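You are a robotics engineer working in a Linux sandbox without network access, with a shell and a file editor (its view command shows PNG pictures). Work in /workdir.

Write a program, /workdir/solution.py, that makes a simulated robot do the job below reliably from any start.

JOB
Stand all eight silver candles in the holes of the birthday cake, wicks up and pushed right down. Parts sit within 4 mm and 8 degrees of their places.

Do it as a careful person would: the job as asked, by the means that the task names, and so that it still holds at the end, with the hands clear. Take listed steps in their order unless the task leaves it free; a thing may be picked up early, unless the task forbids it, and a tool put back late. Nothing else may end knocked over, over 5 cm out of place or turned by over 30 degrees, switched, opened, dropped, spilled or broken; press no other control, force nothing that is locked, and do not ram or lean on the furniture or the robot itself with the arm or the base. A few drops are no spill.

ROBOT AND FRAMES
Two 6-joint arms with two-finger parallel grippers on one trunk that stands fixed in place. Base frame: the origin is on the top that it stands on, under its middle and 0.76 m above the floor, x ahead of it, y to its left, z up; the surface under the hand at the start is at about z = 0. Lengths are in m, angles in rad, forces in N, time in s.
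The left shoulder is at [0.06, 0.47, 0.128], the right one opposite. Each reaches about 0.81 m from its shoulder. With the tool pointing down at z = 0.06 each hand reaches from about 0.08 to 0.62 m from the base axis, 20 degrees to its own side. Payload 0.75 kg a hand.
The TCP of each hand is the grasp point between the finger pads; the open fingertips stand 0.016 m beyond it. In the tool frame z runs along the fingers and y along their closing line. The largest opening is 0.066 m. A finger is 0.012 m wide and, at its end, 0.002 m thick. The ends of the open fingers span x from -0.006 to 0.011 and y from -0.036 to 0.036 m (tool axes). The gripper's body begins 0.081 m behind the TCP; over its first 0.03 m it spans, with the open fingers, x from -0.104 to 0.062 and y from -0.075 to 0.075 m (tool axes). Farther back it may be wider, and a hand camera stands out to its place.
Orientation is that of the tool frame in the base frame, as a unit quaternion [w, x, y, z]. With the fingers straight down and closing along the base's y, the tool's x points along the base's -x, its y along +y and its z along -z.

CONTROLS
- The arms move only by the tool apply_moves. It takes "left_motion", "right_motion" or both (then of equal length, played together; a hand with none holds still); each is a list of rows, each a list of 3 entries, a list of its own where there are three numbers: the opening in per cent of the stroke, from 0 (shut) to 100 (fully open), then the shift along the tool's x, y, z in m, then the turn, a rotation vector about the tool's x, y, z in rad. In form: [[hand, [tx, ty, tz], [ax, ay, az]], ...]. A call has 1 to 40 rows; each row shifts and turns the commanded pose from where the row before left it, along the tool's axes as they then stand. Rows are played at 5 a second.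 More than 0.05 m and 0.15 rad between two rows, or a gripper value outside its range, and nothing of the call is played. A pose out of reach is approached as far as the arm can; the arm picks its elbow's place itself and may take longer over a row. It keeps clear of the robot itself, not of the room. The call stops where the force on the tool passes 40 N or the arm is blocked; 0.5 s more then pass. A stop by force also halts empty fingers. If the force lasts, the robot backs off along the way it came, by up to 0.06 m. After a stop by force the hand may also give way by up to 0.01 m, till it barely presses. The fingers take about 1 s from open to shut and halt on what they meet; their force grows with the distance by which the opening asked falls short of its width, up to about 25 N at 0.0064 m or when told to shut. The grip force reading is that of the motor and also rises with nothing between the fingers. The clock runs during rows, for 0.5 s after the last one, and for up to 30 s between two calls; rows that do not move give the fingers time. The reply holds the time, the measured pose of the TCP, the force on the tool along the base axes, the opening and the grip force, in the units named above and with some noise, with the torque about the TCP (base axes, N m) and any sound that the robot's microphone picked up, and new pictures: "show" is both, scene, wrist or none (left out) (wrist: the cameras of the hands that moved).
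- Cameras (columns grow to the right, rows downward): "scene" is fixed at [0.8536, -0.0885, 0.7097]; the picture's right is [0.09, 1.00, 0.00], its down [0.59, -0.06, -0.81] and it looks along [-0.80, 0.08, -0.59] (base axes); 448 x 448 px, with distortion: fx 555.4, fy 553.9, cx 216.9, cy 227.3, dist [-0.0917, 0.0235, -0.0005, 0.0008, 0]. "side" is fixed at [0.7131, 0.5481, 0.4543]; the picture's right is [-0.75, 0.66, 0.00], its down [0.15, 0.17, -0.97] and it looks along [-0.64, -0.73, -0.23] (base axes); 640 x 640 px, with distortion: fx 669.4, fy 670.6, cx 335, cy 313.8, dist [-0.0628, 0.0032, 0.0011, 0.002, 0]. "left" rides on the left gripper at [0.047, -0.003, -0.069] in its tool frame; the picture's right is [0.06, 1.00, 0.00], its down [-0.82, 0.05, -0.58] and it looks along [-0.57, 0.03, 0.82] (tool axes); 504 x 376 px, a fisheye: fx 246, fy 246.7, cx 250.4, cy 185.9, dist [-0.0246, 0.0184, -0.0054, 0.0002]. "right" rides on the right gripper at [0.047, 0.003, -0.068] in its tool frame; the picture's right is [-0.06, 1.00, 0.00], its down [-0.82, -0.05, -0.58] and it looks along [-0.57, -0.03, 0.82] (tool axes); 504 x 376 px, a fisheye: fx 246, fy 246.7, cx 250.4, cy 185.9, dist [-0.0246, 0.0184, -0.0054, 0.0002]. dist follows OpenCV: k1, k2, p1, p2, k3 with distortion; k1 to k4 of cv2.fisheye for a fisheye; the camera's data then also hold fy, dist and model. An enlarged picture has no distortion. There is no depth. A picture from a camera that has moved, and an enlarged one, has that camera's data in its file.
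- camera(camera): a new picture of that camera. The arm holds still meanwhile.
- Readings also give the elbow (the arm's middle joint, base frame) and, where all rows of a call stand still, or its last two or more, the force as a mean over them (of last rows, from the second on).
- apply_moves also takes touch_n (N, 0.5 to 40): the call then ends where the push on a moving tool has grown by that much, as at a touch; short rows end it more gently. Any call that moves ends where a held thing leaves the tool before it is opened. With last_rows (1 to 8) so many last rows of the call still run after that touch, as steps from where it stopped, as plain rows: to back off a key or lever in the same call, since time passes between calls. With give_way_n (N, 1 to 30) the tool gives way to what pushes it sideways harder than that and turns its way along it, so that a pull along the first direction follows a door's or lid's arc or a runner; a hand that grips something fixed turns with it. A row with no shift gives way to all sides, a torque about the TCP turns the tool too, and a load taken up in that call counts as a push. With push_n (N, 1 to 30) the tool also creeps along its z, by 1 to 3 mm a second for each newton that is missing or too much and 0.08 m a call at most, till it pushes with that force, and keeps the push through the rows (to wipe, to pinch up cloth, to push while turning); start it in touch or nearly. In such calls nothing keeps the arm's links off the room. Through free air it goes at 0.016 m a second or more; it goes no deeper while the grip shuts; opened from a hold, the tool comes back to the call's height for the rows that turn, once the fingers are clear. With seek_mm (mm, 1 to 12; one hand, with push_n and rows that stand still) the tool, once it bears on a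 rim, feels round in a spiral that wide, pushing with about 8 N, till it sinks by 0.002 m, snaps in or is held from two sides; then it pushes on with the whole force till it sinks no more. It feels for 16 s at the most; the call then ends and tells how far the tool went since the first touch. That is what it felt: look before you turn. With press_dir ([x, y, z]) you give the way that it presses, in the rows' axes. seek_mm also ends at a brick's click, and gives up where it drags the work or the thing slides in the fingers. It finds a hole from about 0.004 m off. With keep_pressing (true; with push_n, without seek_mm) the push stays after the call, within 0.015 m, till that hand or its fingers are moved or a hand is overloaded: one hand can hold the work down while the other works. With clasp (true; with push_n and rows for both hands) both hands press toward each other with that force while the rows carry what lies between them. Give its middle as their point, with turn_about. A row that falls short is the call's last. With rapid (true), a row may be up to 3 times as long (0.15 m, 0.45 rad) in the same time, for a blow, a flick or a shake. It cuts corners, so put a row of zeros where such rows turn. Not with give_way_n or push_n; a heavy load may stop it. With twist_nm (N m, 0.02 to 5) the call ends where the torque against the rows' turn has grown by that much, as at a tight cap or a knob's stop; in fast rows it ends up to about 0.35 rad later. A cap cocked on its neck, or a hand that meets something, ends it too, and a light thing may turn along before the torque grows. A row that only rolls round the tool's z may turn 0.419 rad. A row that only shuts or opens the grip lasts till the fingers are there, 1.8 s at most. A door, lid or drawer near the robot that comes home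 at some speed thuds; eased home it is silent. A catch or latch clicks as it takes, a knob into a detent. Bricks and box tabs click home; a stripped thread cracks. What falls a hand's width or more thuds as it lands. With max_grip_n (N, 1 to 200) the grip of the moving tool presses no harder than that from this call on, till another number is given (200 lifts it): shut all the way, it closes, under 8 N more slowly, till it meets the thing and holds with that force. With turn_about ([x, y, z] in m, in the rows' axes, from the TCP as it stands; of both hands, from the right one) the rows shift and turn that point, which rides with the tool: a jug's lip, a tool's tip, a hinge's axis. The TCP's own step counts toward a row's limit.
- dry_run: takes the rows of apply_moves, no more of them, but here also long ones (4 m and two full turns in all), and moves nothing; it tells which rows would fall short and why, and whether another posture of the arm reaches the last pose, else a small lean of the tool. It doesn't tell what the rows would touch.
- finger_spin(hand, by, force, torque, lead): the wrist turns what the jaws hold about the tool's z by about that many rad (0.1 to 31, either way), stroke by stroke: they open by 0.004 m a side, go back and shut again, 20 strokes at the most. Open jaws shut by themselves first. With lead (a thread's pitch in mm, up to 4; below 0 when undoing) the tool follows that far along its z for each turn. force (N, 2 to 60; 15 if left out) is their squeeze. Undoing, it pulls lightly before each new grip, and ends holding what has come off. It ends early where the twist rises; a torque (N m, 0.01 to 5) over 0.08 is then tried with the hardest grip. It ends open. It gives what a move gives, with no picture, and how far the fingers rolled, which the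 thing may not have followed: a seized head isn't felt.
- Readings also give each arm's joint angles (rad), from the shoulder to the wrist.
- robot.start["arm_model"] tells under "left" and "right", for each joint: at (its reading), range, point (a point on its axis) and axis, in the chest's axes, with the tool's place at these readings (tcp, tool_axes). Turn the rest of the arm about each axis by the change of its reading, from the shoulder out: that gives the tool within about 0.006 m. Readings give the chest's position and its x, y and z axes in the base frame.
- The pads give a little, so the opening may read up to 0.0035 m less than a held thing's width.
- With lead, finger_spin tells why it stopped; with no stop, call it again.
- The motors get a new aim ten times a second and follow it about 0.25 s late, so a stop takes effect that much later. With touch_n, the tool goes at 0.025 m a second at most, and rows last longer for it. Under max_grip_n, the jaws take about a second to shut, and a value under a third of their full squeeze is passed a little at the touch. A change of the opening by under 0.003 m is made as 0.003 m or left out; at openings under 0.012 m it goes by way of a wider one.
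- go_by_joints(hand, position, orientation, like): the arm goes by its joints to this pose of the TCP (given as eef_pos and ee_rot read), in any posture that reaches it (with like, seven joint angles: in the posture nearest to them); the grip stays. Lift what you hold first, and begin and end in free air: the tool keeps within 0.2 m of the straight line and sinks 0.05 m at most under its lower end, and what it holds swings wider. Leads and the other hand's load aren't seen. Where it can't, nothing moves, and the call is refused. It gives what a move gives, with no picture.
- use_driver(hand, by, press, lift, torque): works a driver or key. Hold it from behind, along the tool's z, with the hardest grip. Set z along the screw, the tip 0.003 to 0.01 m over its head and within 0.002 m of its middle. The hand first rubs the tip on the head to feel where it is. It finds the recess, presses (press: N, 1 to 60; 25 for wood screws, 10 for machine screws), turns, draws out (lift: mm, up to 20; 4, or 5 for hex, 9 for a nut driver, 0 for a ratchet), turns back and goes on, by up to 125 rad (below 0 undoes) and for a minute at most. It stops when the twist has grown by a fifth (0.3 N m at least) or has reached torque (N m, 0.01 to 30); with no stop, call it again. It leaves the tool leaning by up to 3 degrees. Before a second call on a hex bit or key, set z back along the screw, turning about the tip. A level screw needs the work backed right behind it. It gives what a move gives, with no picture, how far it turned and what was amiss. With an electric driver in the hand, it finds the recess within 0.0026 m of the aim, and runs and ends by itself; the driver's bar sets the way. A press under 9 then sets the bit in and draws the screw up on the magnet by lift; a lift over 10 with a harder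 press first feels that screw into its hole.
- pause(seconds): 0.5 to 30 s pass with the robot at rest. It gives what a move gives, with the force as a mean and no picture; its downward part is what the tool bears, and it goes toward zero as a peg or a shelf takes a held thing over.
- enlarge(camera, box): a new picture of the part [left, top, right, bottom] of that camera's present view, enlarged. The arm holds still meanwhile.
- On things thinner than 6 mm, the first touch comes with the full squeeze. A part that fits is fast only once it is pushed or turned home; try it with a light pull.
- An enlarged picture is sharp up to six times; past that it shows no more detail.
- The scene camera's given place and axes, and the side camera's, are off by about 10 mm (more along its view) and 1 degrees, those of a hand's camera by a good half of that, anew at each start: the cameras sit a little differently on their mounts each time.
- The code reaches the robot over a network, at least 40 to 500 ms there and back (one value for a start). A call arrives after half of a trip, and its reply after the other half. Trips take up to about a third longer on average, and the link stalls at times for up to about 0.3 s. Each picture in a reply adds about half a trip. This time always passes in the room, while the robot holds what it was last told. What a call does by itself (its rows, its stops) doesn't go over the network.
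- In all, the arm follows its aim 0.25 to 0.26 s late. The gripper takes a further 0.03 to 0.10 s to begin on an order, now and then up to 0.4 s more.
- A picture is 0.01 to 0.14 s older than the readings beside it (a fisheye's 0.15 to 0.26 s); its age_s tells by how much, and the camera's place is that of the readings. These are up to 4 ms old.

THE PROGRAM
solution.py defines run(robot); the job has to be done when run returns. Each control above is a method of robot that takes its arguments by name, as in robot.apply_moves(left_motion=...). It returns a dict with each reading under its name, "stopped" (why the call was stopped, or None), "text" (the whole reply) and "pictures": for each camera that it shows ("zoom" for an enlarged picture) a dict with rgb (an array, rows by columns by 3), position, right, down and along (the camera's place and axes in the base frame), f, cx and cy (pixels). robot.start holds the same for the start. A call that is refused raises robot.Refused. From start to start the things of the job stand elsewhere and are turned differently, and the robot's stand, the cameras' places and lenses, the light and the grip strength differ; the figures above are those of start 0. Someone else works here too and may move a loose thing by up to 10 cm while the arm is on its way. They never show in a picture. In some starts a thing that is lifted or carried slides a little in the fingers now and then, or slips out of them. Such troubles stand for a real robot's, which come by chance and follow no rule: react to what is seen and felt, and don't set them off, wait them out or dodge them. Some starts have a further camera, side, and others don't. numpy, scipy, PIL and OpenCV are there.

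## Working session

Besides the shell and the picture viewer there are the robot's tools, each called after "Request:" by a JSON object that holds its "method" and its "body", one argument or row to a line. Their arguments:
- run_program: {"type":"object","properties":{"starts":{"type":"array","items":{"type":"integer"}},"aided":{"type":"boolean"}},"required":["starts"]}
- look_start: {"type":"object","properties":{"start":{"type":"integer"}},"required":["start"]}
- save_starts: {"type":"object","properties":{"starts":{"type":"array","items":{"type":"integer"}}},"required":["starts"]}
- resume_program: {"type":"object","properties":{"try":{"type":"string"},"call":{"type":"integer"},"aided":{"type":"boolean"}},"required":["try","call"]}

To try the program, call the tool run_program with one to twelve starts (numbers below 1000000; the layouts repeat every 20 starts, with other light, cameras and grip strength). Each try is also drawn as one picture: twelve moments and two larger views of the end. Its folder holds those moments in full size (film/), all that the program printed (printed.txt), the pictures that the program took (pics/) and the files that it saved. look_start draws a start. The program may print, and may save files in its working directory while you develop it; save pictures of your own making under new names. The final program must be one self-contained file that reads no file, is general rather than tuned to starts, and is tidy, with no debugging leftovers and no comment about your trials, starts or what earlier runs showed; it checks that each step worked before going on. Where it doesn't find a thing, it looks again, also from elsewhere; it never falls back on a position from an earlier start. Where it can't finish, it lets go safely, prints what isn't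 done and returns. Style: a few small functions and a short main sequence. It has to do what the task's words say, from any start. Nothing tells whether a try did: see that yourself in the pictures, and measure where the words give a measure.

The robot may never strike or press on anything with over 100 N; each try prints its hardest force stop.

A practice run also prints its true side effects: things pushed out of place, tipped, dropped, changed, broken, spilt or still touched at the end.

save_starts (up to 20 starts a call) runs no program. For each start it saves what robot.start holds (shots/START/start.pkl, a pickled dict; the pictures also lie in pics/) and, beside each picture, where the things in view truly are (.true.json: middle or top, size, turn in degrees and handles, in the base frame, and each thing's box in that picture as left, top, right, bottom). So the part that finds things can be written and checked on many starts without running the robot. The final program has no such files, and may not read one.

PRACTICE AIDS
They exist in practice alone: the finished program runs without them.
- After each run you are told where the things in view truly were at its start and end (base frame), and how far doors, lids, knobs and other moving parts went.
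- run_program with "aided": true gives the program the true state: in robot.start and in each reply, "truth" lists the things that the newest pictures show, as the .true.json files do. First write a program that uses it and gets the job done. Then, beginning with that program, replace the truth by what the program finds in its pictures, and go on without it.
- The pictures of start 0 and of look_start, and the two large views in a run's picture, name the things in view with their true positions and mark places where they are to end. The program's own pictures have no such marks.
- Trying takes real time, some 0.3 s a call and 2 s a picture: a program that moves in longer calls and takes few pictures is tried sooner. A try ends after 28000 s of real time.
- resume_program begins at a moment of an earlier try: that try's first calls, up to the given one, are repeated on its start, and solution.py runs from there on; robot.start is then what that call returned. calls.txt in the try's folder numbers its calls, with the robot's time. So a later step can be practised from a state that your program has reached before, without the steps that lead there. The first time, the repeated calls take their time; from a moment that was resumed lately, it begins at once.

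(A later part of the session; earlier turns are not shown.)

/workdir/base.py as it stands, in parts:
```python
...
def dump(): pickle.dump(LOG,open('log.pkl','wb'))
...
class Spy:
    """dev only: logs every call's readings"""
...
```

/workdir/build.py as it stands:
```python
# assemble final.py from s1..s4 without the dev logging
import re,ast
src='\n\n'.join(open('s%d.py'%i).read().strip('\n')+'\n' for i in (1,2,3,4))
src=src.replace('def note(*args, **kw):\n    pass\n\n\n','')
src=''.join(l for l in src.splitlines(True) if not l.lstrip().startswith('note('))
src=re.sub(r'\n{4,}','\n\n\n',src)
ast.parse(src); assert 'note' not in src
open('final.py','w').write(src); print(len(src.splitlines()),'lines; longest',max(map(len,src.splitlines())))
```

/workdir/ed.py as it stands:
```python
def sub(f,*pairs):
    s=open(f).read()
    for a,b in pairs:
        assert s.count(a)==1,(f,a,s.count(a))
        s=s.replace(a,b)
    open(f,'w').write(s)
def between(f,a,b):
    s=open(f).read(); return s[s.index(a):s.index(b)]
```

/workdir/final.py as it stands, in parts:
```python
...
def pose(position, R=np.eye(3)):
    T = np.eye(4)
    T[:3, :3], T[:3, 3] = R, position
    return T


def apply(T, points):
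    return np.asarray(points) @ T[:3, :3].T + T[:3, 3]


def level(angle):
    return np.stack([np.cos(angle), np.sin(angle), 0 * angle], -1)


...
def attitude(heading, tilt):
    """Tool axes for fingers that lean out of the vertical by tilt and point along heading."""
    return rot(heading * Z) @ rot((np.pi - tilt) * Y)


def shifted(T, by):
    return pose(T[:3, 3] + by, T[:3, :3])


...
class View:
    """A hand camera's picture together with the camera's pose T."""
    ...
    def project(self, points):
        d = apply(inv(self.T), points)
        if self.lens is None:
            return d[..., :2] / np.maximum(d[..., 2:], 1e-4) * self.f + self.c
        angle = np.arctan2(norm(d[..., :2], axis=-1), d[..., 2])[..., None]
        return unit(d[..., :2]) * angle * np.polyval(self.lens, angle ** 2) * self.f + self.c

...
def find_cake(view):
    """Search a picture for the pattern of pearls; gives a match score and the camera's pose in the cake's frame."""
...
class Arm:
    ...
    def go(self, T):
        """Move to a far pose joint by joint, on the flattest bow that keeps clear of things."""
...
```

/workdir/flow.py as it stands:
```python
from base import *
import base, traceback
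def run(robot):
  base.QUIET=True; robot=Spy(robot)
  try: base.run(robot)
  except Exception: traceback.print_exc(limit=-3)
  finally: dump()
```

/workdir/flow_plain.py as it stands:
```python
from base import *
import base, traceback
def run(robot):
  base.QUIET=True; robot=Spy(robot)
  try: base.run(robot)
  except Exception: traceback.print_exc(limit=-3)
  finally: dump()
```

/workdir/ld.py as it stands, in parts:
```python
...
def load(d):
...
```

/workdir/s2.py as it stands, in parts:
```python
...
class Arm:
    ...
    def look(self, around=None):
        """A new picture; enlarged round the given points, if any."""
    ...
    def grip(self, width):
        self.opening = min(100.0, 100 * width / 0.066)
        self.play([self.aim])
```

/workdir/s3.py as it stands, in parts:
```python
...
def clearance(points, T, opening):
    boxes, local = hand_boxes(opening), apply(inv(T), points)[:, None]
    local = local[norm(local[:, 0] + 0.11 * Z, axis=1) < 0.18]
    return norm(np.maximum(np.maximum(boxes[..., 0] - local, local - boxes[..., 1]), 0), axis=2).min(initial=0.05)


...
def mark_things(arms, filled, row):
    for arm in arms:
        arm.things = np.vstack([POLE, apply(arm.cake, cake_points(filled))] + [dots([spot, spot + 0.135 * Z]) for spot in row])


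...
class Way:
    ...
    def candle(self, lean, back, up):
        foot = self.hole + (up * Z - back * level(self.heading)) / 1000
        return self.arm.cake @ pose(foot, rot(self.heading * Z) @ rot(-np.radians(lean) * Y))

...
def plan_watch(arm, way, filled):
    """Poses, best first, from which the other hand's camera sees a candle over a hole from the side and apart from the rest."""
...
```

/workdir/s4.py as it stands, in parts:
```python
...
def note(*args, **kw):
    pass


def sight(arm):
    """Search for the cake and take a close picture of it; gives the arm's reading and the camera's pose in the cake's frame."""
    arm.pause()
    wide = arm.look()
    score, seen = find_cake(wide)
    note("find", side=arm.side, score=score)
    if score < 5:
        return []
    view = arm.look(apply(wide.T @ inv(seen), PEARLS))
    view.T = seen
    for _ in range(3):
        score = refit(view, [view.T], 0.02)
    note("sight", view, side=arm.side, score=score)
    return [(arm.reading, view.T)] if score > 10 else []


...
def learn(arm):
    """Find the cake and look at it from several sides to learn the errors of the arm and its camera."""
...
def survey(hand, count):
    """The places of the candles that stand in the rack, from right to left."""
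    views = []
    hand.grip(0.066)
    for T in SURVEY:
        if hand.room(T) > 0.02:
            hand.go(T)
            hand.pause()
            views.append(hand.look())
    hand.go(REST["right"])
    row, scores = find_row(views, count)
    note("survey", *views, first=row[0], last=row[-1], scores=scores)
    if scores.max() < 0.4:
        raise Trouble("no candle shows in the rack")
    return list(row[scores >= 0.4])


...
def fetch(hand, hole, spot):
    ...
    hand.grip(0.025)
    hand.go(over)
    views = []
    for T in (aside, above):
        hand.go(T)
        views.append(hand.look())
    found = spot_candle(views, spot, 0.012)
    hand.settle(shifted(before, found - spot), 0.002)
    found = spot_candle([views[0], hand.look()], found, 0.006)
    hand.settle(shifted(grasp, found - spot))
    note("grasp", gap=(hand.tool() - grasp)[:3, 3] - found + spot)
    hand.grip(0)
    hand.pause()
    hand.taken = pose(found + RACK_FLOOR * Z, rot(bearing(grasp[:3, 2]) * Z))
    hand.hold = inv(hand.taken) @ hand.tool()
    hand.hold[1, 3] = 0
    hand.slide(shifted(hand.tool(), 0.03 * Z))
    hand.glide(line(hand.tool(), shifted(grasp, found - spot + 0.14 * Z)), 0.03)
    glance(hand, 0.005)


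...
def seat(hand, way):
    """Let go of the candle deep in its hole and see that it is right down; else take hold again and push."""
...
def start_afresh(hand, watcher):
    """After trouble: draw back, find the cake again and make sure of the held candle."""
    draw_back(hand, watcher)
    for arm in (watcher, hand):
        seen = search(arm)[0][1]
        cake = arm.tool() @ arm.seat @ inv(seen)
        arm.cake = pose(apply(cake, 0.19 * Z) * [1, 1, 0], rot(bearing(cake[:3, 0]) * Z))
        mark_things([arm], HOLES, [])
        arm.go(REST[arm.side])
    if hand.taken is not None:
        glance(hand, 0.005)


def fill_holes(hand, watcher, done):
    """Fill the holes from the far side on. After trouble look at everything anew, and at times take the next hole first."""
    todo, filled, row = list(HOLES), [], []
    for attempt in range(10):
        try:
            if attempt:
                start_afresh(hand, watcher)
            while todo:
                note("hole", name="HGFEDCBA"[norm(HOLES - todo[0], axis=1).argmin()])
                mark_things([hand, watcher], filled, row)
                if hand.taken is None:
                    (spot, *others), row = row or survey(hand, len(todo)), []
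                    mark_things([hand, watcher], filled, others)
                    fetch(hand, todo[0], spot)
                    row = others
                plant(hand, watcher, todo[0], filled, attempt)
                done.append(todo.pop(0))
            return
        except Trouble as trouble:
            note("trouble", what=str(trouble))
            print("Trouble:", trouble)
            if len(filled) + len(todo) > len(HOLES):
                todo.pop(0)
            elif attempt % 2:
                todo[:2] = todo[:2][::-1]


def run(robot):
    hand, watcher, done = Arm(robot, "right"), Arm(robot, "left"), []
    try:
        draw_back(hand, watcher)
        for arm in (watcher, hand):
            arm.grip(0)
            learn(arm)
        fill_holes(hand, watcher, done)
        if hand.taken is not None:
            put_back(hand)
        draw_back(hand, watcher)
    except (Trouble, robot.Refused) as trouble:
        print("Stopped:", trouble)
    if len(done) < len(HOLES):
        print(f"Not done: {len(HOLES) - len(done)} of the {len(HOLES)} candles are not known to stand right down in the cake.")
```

View /workdir/viz/a.png

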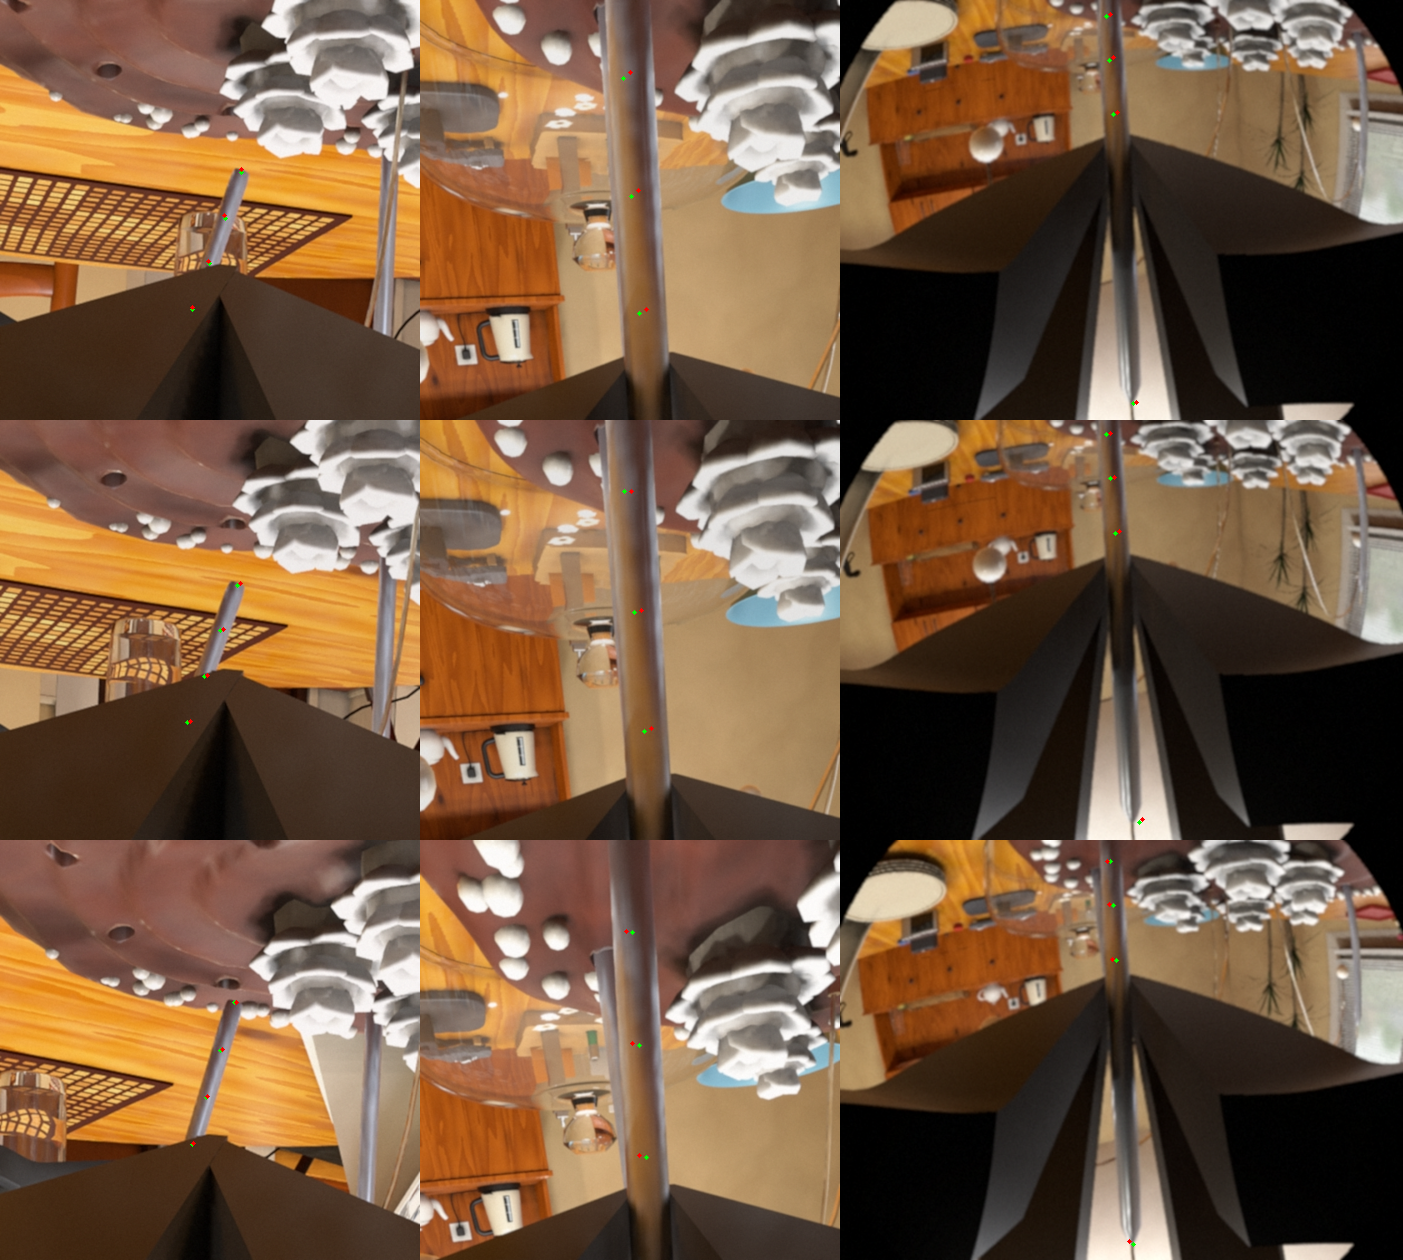

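```bash
cd /workdir && cat > t43.py <<'E'
import pickle,glob,json,numpy as np,cv2
from base import *
import base; base.QUIET=True
def view(f):
    p=json.load(open(f[:-3]+'json')); p['rgb']=cv2.imread(f)[...,::-1].copy(); return View(p)
def mask(v):
    m=(v.rgb.max(2)<75).astype(np.uint8); m[:110]=0; m=cv2.morphologyEx(m,cv2.MORPH_OPEN,np.ones((3,3)))
    n,lab=cv2.connectedComponents(m); keep=set(lab[-3])|set(lab[250:,:8].ravel())|set(lab[250:,-8:].ravel()); m=np.isin(lab,list(keep-{0}))
    yy,xx=np.mgrid[:376,:504]; return m|(np.hypot(xx-v.c[0],yy-v.c[1])>255)
ims=[]
for d in ['runs/046_start53','runs/046_start52','runs/045_start47','runs/045_start50']:
    L=pickle.load(open(d+'/log.pkl','rb'))
    class Rb:
        start=dict(L[0][2])
        def go_by_joints(s,**k): return s.start
    Rb.start['pictures']={k:dict(p,rgb=np.zeros((376,504,3),np.uint8)) for k,p in L[0][2]['cams'].items()}
    for side in('left','right'):
        A=Arm(Rb(),side); A.__dict__.update([e[2]['state'] for e in L if e[0]=='learn' and e[2]['side']==side][-1]); mark_things([A],HOLES,[])
        fs=sorted(glob.glob(f'{d}/pics/*_{side}.png')); V=view(fs[0]); M=[mask(V),mask(view(fs[1]))]
        if side=='left': ims+=M
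        def vis(T,P):
            V.T=T@A.seat; uv=V.project(P).round().astype(int); ins=((uv>=0)&(uv<[504,376])).all(1); uv=uv[ins]
            return '%d/%d'%tuple(100*(~m[uv[:,1],uv[:,0]]).sum()/len(P) for m in M)
        P=apply(A.cake,PEARLS)
        tours=[pose(A.cake[:3,3]-dist*level(np.radians(h))+z*Z,attitude(*np.radians([h,t]))) for h,t,dist,z in TOURS[side]]
        print(d[-7:],side,'tip %.1f'%np.degrees(np.arctan2(A.seat[0,3],.016-A.seat[2,3])),'look',*[vis(T,P) for T in LOOKOUTS[side][::2]],'tour',*[vis(T,P) for T in tours],'room',*['%d'%(1e3*clearance(A.things,T,.066)) for T in tours])
        if side=='left':
            out=[]
            for i,h in enumerate(HOLES):
                w=Way(A,h,1.9 if i==0 else .3,0); T=plan_watch(A,w,list(HOLES[:i]))[0]
                out.append(vis(T,P)+':'+vis(T,apply(w.candle(*HOVER),np.linspace(0,.05,20)[:,None]*Z)))
            print('     watch',*out)
cv2.imwrite('viz/a.png',np.vstack([np.hstack(ims[:4]),np.hstack(ims[4:])]).astype(np.uint8)[::2,::2]*255)
E
python t43.py
```

```text
start53 left tip 24.8 look 100/91 68/68 100/100 tour 100/97 100/50 100/100 100/87 room 50 50 50 50
     watch 100/100:100/65 100/100:100/100 100/100:100/65 100/100:100/100 100/100:100/100 100/100:100/80 100/100:100/100 100/100:100/100
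start53 right tip 26.3 look 100/100 75/100 97/97 tour 87/60 81/95 70/87 68/72 100/50 87/87 room 50 50 50 50 50 50
start52 left tip 26.1 look 100/100 83/95 100/100 tour 100/100 100/52 100/100 100/100 room 50 50 50 50
     watch 100/100:100/100 100/100:100/100 100/100:100/100 100/100:100/100 100/100:100/100 100/100:100/100 100/100:100/100 100/100:100/100
start52 right tip 30.7 look 100/100 100/100 100/100 tour 100/89 100/100 100/100 100/97 100/72 100/100 room 50 50 50 50 50 50
start47 left tip 33.3 look 100/100 100/100 100/100 tour 100/100 100/81 100/100 100/100 room 50 50 50 50
     watch 100/100:100/100 100/100:100/100 100/100:100/100 100/100:100/100 100/100:100/100 100/100:100/100 100/100:100/100 100/100:100/100
start47 right tip 29.9 look 81/100 70/100 100/100 tour 58/85 79/100 68/100 68/95 81/68 97/100 room 50 50 50 50 50 50
start50 left tip 28.7 look 100/100 87/100 100/100 tour 100/100 100/52 100/100 100/100 room 50 50 50 50
     watch 100/100:100/100 100/100:100/100 100/100:100/100 100/100:100/100 100/100:100/100 100/100:100/100 100/100:100/100 100/100:100/100
start50 right tip 27.7 look 100/100 97/100 100/100 tour 100/79 100/100 100/100 100/85 100/54 100/100 room 50 50 50 50 50 50
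```

```bash
cd /workdir && python - <<'E'
from ed import *
sub('s4.py',
('''        for arm in (watcher, hand):
            arm.grip(0)
            learn(arm)
''','''        hand.grip(0)
        learn(watcher)
        learn(hand)
'''),
(between('s4.py','def fill_holes','def run(robot)'),
'''def fill_holes(hand, watcher, done):
    """Fill the holes from the far side on. After trouble look at everything anew, and at times take the next hole first."""
    todo, filled, row, setbacks = list(HOLES), [], [], 0
    while todo and setbacks < 6:
        try:
            if setbacks:
                start_afresh(hand, watcher)
            note("hole", name="HGFEDCBA"[norm(HOLES - todo[0], axis=1).argmin()])
            mark_things([hand, watcher], filled, row)
            if hand.taken is None:
                (spot, *others), row = row or survey(hand, len(todo)), []
                mark_things([hand, watcher], filled, others)
                fetch(hand, todo[0], spot)
                row = others
            plant(hand, watcher, todo[0], filled, setbacks)
            done.append(todo.pop(0))
            setbacks = 0
        except Trouble as trouble:
            note("trouble", what=str(trouble))
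            print("Trouble:", trouble)
            setbacks += 1
            if len(filled) + len(todo) > len(HOLES):
                todo.pop(0)
            elif setbacks % 2 == 0:
                todo[:2] = todo[:2][::-1]


'''))
E
cat > flow_F.py <<'E'
from base import *
import base, traceback
def run(robot):
  base.QUIET=True; robot=Spy(robot)
  n={'fetch':0,'plant':0}
  f0,p0,s0=base.fetch,base.plant,base.spot_candle
  def fetch(hand,hole,spot):
    n['fetch']+=1
    if n['fetch']==2: spot=spot+np.array([-.03,-.05,0])      # rack believed elsewhere
    if n['fetch']==5:                                         # grasp in empty air
        base.spot_candle=lambda v,s,r:s; spot=spot+np.array([-.0,-.045,0])
    if n['fetch']==10: spot=spot+np.array([.02,-.04,0])       # last candle lost
    try: f0(hand,hole,spot)
    finally: base.spot_candle=s0
  def plant(hand,watcher,*a):
    n['plant']+=1
    if n['plant']==3:
        for arm in (hand,watcher): arm.cake=shifted(arm.cake,np.array([-.02,.03,0]))
    p0(hand,watcher,*a)
  base.fetch,base.plant=fetch,plant
  try: base.run(robot)
  except Exception: traceback.print_exc(limit=-3)
  finally: dump()
E
cp flow_F.py flow.py; python t42.py 0 1
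```

```text
0 -0.17 [ 0.19 -0.16] -22 [ 0.25 -0.02] |H|G|F|E|D|C|B|A
```

Request:
{"method": "run_program", "body": {
  "starts": [52,53],
  "aided": true
}}

```text
start 52: the program ran to its end; ended at 1434 s after 725 calls; force stops 0; side effects: none; picture: runs/047_start52/film.png
truly, at the start (base frame, m): silver birthday candle middle [0.236, 0.195, 0.072], turned -180.0 degrees; silver birthday candle middle [0.236, 0.153, 0.072], turned -180.0 degrees; silver birthday candle middle [0.236, 0.111, 0.072], turned -180.0 degrees; silver birthday candle middle [0.236, 0.069, 0.072], turned -180.0 degrees; silver birthday candle middle [0.236, 0.027, 0.072], turned -180.0 degrees; silver birthday candle middle [0.237, -0.015, 0.072], turned -180.0 degrees; silver birthday candle middle [0.237, -0.057, 0.072], turned -180.0 degrees; silver birthday candle middle [0.237, -0.099, 0.072], turned -180.0 degrees; blue flip cap middle [0.172, -0.621, 0.197], turned to 170.0 degrees (shut 0.0, open 170.0); camera power button middle [0.242, -0.448, 0.06], slid to -0.0 (shut 0.0, open 0.002); camera shutter button middle [0.218, -0.441, 0.06], slid to -0.0 (shut 0.0, open 0.002); pearl cake pick middle [0.496, 0.011, 0.237], turned 90.0 degrees; blue shaker lid middle [0.124, -0.629, 0.179], turned 180.0 degrees; black compact camera middle [0.25, -0.45, 0.03], turned -15.0 degrees; camera battery flap middle [0.2, -0.437, 0.029], turned to 0.0 degrees (shut 0.0, open 110.0); camera wrist strap middle [0.359, -0.472, 0.002]
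truly, at the end (base frame, m): silver birthday candle middle [0.397, -0.106, 0.229], turned 151.0 degrees; silver birthday candle middle [0.398, -0.036, 0.229], turned 147.0 degrees; silver birthday candle middle [0.43, -0.138, 0.229], turned 152.0 degrees; silver birthday candle middle [0.429, -0.07, 0.229], turned 166.0 degrees; silver birthday candle middle [0.43, -0.002, 0.229], turned -134.0 degrees; silver birthday candle middle [0.472, -0.15, 0.229], turned 178.0 degrees; silver birthday candle middle [0.471, 0.009, 0.229], turned 180.0 degrees; silver birthday candle middle [0.52, -0.138, 0.229], turned -158.0 degrees; pearl cake pick middle [0.507, -0.137, 0.241], turned -78.0 degrees; chocolate birthday cake middle [0.47, -0.07, 0.157], turned 0.0 degrees; lighter safety slide middle [0.285, -0.28, 0.011], slid to -0.0 (shut 0.0, open 0.008); red candle lighter middle [0.305, -0.304, 0.011], turned 20.0 degrees; lighter trigger middle [0.29, -0.313, 0.011], slid to -0.0 (shut 0.0, open 0.007); pearl cake pick middle [0.561, -0.069, 0.252], turned -5.0 degrees; greeting card middle [0.501, 0.52, 0.074], turned -85.0 degrees; black mobile phone middle [0.29, 0.44, 0.005], turned -80.0 degrees
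truly, parts that move: blue flip cap turns from 0 (shut) to 170 (open) degrees: 170 at the start, 170 to 170 on the way, 170 at the end; camera power button slides from 0 (shut) to 2 (open) mm: -0 at the start, -0 to -0 on the way, -0 at the end; camera shutter button slides from 0 (shut) to 2 (open) mm: -0 at the start, -0 to -0 on the way, -0 at the end; camera battery flap turns from 0 (shut) to 110 (open) degrees: 0 at the start, 0 to 0 on the way, 0 at the end; lighter safety slide slides from 0 (shut) to 8 (open) mm: -0 at the start, -0 to -0 on the way, -0 at the end; lighter trigger slides from 0 (shut) to 7 (open) mm: -0 at the start, -0 to -0 on the way, -0 at the end; phone side button slides from 0 (shut) to 1 (open) mm: -0 at the start, -0 to -0 on the way, -0 at the end; candle box lid turns from 0 (shut) to 170 (open) degrees: -0 at the start, -0 to -0 on the way, -0 at the end
Trouble: a candle is not where it stood
Trouble: the cake is not where it stood
Trouble: the hand is empty
Trouble: a candle is not where it stood

start 53: the program ran to its end; ended at 1426 s after 725 calls; force stops 0; side effects: none; picture: runs/047_start53/film.png
truly, at the start (base frame, m): silver birthday candle middle [0.222, 0.095, 0.072], turned 179.0 degrees; silver birthday candle middle [0.221, 0.053, 0.072], turned 179.0 degrees; silver birthday candle middle [0.22, 0.011, 0.072], turned 179.0 degrees; silver birthday candle middle [0.219, -0.031, 0.072], turned 179.0 degrees; silver birthday candle middle [0.218, -0.073, 0.072], turned 179.0 degrees; silver birthday candle middle [0.217, -0.115, 0.072], turned 179.0 degrees; silver birthday candle middle [0.216, -0.157, 0.072], turned 179.0 degrees; silver birthday candle middle [0.215, -0.199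, 0.072], turned 179.0 degrees; pearl cake pick middle [0.496, -0.188, 0.242], turned -90.0 degrees; chocolate birthday cake middle [0.47, -0.12, 0.157], turned 0.0 degrees; pearl cake pick middle [0.496, -0.04, 0.237], turned 90.0 degrees; pearl cake pick middle [0.561, -0.116, 0.252], turned 0.0 degrees; greeting card middle [0.501, 0.47, 0.074], turned -85.0 degrees; glass cake stand middle [0.47, -0.12, 0.053], turned 180.0 degrees; black mobile phone middle [0.29, 0.39, 0.005], turned -80.0 degrees; phone side button middle [0.324, 0.358, 0.005], slid to -0.0 (shut 0.0, open 0.001)
truly, at the end (base frame, m): silver birthday candle middle [0.397, -0.156, 0.229], turned 150.0 degrees; silver birthday candle middle [0.398, -0.085, 0.229], turned 154.0 degrees; silver birthday candle middle [0.43, -0.188, 0.229], turned 166.0 degrees; silver birthday candle middle [0.429, -0.121, 0.229], turned 170.0 degrees; silver birthday candle middle [0.43, -0.053, 0.229], turned -180.0 degrees; silver birthday candle middle [0.471, -0.201, 0.229], turned 170.0 degrees; silver birthday candle middle [0.472, -0.041, 0.229], turned -176.0 degrees; silver birthday candle middle [0.52, -0.188, 0.229], turned 178.0 degrees; pearl cake pick middle [0.507, -0.187, 0.241], turned -79.0 degrees; chocolate birthday cake middle [0.47, -0.12, 0.157], turned 0.0 degrees; pearl cake pick middle [0.561, -0.123, 0.252], turned -12.0 degrees; pearl cake pick middle [0.508, -0.041, 0.236], turned 79.0 degrees; greeting card middle [0.501, 0.47, 0.074], turned -85.0 degrees; lighter safety slide middle [0.285, -0.33, 0.011], slid to -0.0 (shut 0.0, open 0.008); glass cake stand middle [0.47, -0.12, 0.053], turned 180.0 degrees; black mobile phone middle [0.29, 0.39, 0.005], turned -80.0 degrees
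truly, parts that move: phone side button slides from 0 (shut) to 1 (open) mm: -0 at the start, -0 to -0 on the way, -0 at the end; lighter safety slide slides from 0 (shut) to 8 (open) mm: -0 at the start, -0 to -0 on the way, -0 at the end; lighter trigger slides from 0 (shut) to 7 (open) mm: -0 at the start, -0 to -0 on the way, -0 at the end; camera battery flap turns from 0 (shut) to 110 (open) degrees: 0 at the start, 0 to 0 on the way, 0 at the end; camera shutter button slides from 0 (shut) to 2 (open) mm: -0 at the start, -0 to -0 on the way, -0 at the end; camera power button slides from 0 (shut) to 2 (open) mm: -0 at the start, -0 to -0 on the way, -0 at the end; candle box lid turns from 0 (shut) to 170 (open) degrees: -0 at the start, -0 to -0 on the way, -0 at the end
Trouble: a candle is not where it stood
Trouble: the cake is not where it stood
Trouble: the hand is empty
Trouble: a candle is not where it stood
```

```bash
cd /workdir && cp flow_plain.py flow.py; python rep.py 047; python - <<'E'
import pickle,glob,numpy as np
np.set_printoptions(precision=2,suppress=True,linewidth=220)
for d in sorted(glob.glob('/workdir/runs/047*')):
    L=pickle.load(open(d+'/log.pkl','rb'))
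    print([(kw['side'][0],round(float(kw['score']))) for t,v,kw in L if t=='find'], [(kw['n'],round(kw['misfit'],2)) for t,v,kw in L if t=='learn'])
    for t,v,kw in L:
        if t=='survey': print(len(v),kw['scores'])
    print('measure',np.sort([kw['score'] for t,v,kw in L if t=='measure'])[:5],'above',np.sort([kw['scores'].min() for t,v,kw in L if t=='above'])[:6])
E
```

```text
047_start52: | H RACK[0. 0.][49. 38.] LOST-right(3.9) D 1.9/0.4 STAND1.0(0.76) | G RACK[12.   0.6][20. 16.] TROUBLE(a candle is not where it stood) | G D 2.8/0.6 sunk1.4@5 | F LOST-left(1.1) TROUBLE(the cake is not where it stood) | F D 1.8/0.7 | E slide19(0.58) TROUBLE(the hand is empty) | E D LOST-right(4.9) 2.7/0.9 STAND0.0(0.82) | D D 1.4/0.9 | C D 2.8/0.8 | B D 2.2/0.8 | A RACK[-8.4  6.6][11.  9.] TROUBLE(a candle is not where it stood) | A D 2.1/1.2
047_start53: | H RACK[-1.2  1.2][41. 39.] LOST-right(0.6) LOST-right(3.8) D LOST-right(4.8) 3.7/0.6 | G RACK[-2.4 12. ][23.  4.] TROUBLE(a candle is not where it stood) | G RACK[-0.6  1.8][42. 38.] LOST-right(2.0) LOST-right(4.9) D 3.1/0.8 | F RACK[0.  2.4][37. 43.] RACK[-1.5 -1.5][38. 50.] LOST-left(0.8) TROUBLE(the cake is not where it stood) | F LOST-right(3.1) D 2.7/0.6 | E slide-2(0.64) TROUBLE(the hand is empty) | E RACK[-4.2 -0.6][36. 40.] RACK[0.3 0.6][36. 46.] LOST-right(3.3) D 2.5/0.7 | D RACK[-1.8  0.6][40. 40.] D 3.1/1.3 | C D 3.1/1.0 | B RACK[0.  1.8][40. 44.] RACK[-0.6 -1.5][38. 48.] D 1.7/1.2 | A RACK[12.  0.][ 6. 11.] TROUBLE(a candle is not where it stood) | A D 2.7/1.1
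[('l', 10), ('l', 6), ('l', 11), ('l', 10), ('l', 12), ('r', 8), ('r', 12), ('r', 9), ('r', 7), ('r', 12), ('r', 11), ('r', 9), ('l', 12), ('r', 9), ('l', 10), ('r', 9), ('l', 10), ('r', 8), ('l', 10), ('r', 7)] [(4, np.float64(0.36)), (7, np.float64(0.49))]
5 [1.71 2.1  1.62 2.02 1.91 1.31 1.16 1.6 ]
5 [2.27 2.14 2.38 1.97 1.86 1.58 1.3 ]
5 [2.58 2.1  1.57 1.64 1.67]
5 [3.46]
measure [0.51 0.56 0.58 0.59 0.6 ] above [0.09 0.16 0.38 0.41 0.47 0.47]
[('l', 6), ('l', 6), ('l', 10), ('l', 6), ('l', 7), ('r', 9), ('r', 6), ('r', 6), ('r', 6), ('r', 7), ('r', 10), ('r', 8), ('l', 6), ('r', 9), ('l', 8), ('r', 10), ('l', 7), ('r', 9), ('l', 7), ('r', 9)] [(5, np.float64(0.61)), (7, np.float64(0.54))]
5 [1.13 1.51 2.02 2.09 1.99 1.63 2.28 2.3 ]
5 [1.58 2.11 2.09 1.95 1.41 2.33 2.42]
5 [2.09 1.91 1.73 2.25 2.3 ]
5 [3.87]
measure [0.53 0.55 0.55 0.55 0.55] above [0.04 0.06 0.36 0.36 0.37 0.38]
```

```bash
cd /workdir && cat > t44.py <<'E'
import pickle,glob,json,numpy as np,cv2
from base import *
for d in sorted(glob.glob('runs/04[4-7]*')):
    L=pickle.load(open(d+'/log.pkl','rb'))
    f=lambda tag,c=lambda k:1:np.sort([float(np.min(k['score'] if 'score' in k else k['scores'])) for t,v,k in L if t==tag and c(k)])[:3].round(2)
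    print(d[5:],'sight',f('sight'),'trackL',f('track',lambda k:k['side']=='left'),'above',f('above'),'n',[k['n'] for t,v,k in L if t=='learn'])
d='runs/047_start53'
fs=sorted(glob.glob(f'{d}/pics/*_left.png'))[1:6]+sorted(glob.glob(f'{d}/pics/*_right.png'))[1:8]
for s in (0,.5,.8,1.1):
    out=[]
    for i,f in enumerate(fs):
        p=json.load(open(f[:-3]+'json')); im=cv2.imread(f)[...,::-1].copy(); p['rgb']=cv2.GaussianBlur(im,(0,0),s) if s else im
        sc,T=find_cake(View(p))
        if s==0: globals().setdefault('T0',{})[i]=T
        out.append('%.1f(%d)'%(sc,1e3*norm((T-T0[i])[:3,3])))
    print(s,*out)
E
python t44.py
```

```text
044_start42 sight [14.87 14.93 16.02] trackL [13.29 13.34 13.46] above [0.53 0.54 0.55] n [5, 7]
044_start43 sight [16.1  16.24 16.35] trackL [13.92 13.93 14.02] above [0.47 0.49 0.5 ] n [5, 7]
044_start44 sight [14.57 16.33 17.13] trackL [11.05 11.43 11.8 ] above [0.53 0.55 0.55] n [5, 7]
044_start45 sight [13.25 14.08 15.19] trackL [14.3  14.34 14.46] above [0.46 0.47 0.49] n [4, 5, 7]
044_start46 sight [15.59 17.11 17.94] trackL [14.16 14.3  14.42] above [0.53 0.54 0.55] n [4, 7]
044_start60 sight [16.69 16.73 16.92] trackL [14.56 14.63 14.65] above [0.47 0.48 0.49] n [5, 7]
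045_start47 sight [16.79 16.84 17.42] trackL [14.3  14.35 14.67] above [0.44 0.47 0.47] n [5, 7]
045_start48 sight [16.07 16.61 16.79] trackL [14.5  14.54 14.69] above [0.54 0.54 0.54] n [5, 7]
045_start49 sight [17.01 17.54 17.76] trackL [13.83 14.07 14.3 ] above [0.53 0.54 0.54] n [4, 7]
045_start50 sight [14.93 15.56 16.77] trackL [14.02 14.04 14.2 ] above [0.54 0.54 0.55] n [4, 7]
045_start51 sight [10.09 12.78 15.71] trackL [12.66 13.24 13.31] above [0.49 0.49 0.5 ] n [5, 7]
045_start52 sight [13.86 14.39 16.14] trackL [14.46 14.55 14.6 ] above [0.08 0.19 0.2 ] n [5, 7]
045_start53 sight [7.8] trackL [] above [] n []
045_start54 sight [ 7.98 17.51 18.27] trackL [12.77 13.23 13.31] above [0.49 0.53 0.54] n [4, 5]
046_start52 sight [13.75 16.17 17.19] trackL [14.39 14.49 14.7 ] above [0.43 0.44 0.45] n [5, 7]
046_start53 sight [13.77 14.37 15.03] trackL [14.6  14.64 14.77] above [0.36 0.37 0.37] n [5, 7]
047_start52 sight [ 9.58 18.01 18.11] trackL [ 1.05 11.55 12.1 ] above [0.09 0.16 0.38] n [4, 7]
047_start53 sight [14.63 14.63 16.55] trackL [ 0.84 11.38 11.43] above [0.04 0.06 0.36] n [5, 7]
0 6.3(0) 5.6(0) 9.8(0) 4.1(0) 6.7(0) 8.9(0) 6.2(0) 4.4(0) 0.0(0) 6.6(0) 10.2(0) 7.6(0)
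0.5 6.4(2) 5.5(0) 9.2(0) 4.9(1) 6.8(26) 8.0(0) 5.3(4) 3.5(6) 0.0(394) 6.2(0) 9.2(1) 7.6(0)
0.8 5.6(18) 4.7(2) 7.5(5) 6.7(45) 4.7(8) 6.1(0) 0.0(23) 0.0(17) 0.0(59) 4.6(1) 7.6(4) 6.8(0)
1.1 4.5(16) 3.0(12) 6.4(5) 5.5(47) 3.8(340) 5.1(1) 0.0(46) 0.0(17) 0.0(59) 0.0(36) 6.6(12) 6.4(0)
```

```bash
cd /workdir && python - <<'E'
from ed import *
sub('s4.py',('''    if score < 5:
        return []''','''    if score < 3:
        return []'''),
('''    views = []
    for T in (aside, above):
        hand.go(T)
        views.append(hand.look())
''','''    views, ends = [], [spot + 0.03 * Z, spot + 0.12 * Z]
    for T in (aside, above):
        hand.go(T)
        views.append(hand.look(ends))
'''),
('[views[0], hand.look()], found','[views[0], hand.look(ends)], found'))
E
python build.py; sed -n '/^def fetch/,/^def put_back/p' s4.py
```

```text
941 lines; longest 165
def fetch(hand, hole, spot):
    """Take the candle at spot from the rack, with the fingers leaning as they will have to over its hole."""
    for tilt, enough in ((55, 0.008), (62, 0.003), (69, 0.001)):
        hand.hold = pose(GRIP * Z, attitude(0, np.radians(tilt)))
        way, room = plan_place(hand, hole)
        if room > enough:
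            break
    else:
        raise Trouble("a hole is out of reach")
    over, aside, above, before, grasp = plan_pick(hand, spot, way)
    hand.grip(0.025)
    hand.go(over)
    views, ends = [], [spot + 0.03 * Z, spot + 0.12 * Z]
    for T in (aside, above):
        hand.go(T)
        views.append(hand.look(ends))
    found = spot_candle(views, spot, 0.012)
    hand.settle(shifted(before, found - spot), 0.002)
    found = spot_candle([views[0], hand.look(ends)], found, 0.006)
    hand.settle(shifted(grasp, found - spot))
    note("grasp", gap=(hand.tool() - grasp)[:3, 3] - found + spot)
    hand.grip(0)
    hand.pause()
    hand.taken = pose(found + RACK_FLOOR * Z, rot(bearing(grasp[:3, 2]) * Z))
    hand.hold = inv(hand.taken) @ hand.tool()
    hand.hold[1, 3] = 0
    hand.slide(shifted(hand.tool(), 0.03 * Z))
    hand.glide(line(hand.tool(), shifted(grasp, found - spot + 0.14 * Z)), 0.03)
    glance(hand, 0.005)


def put_back(hand):
```

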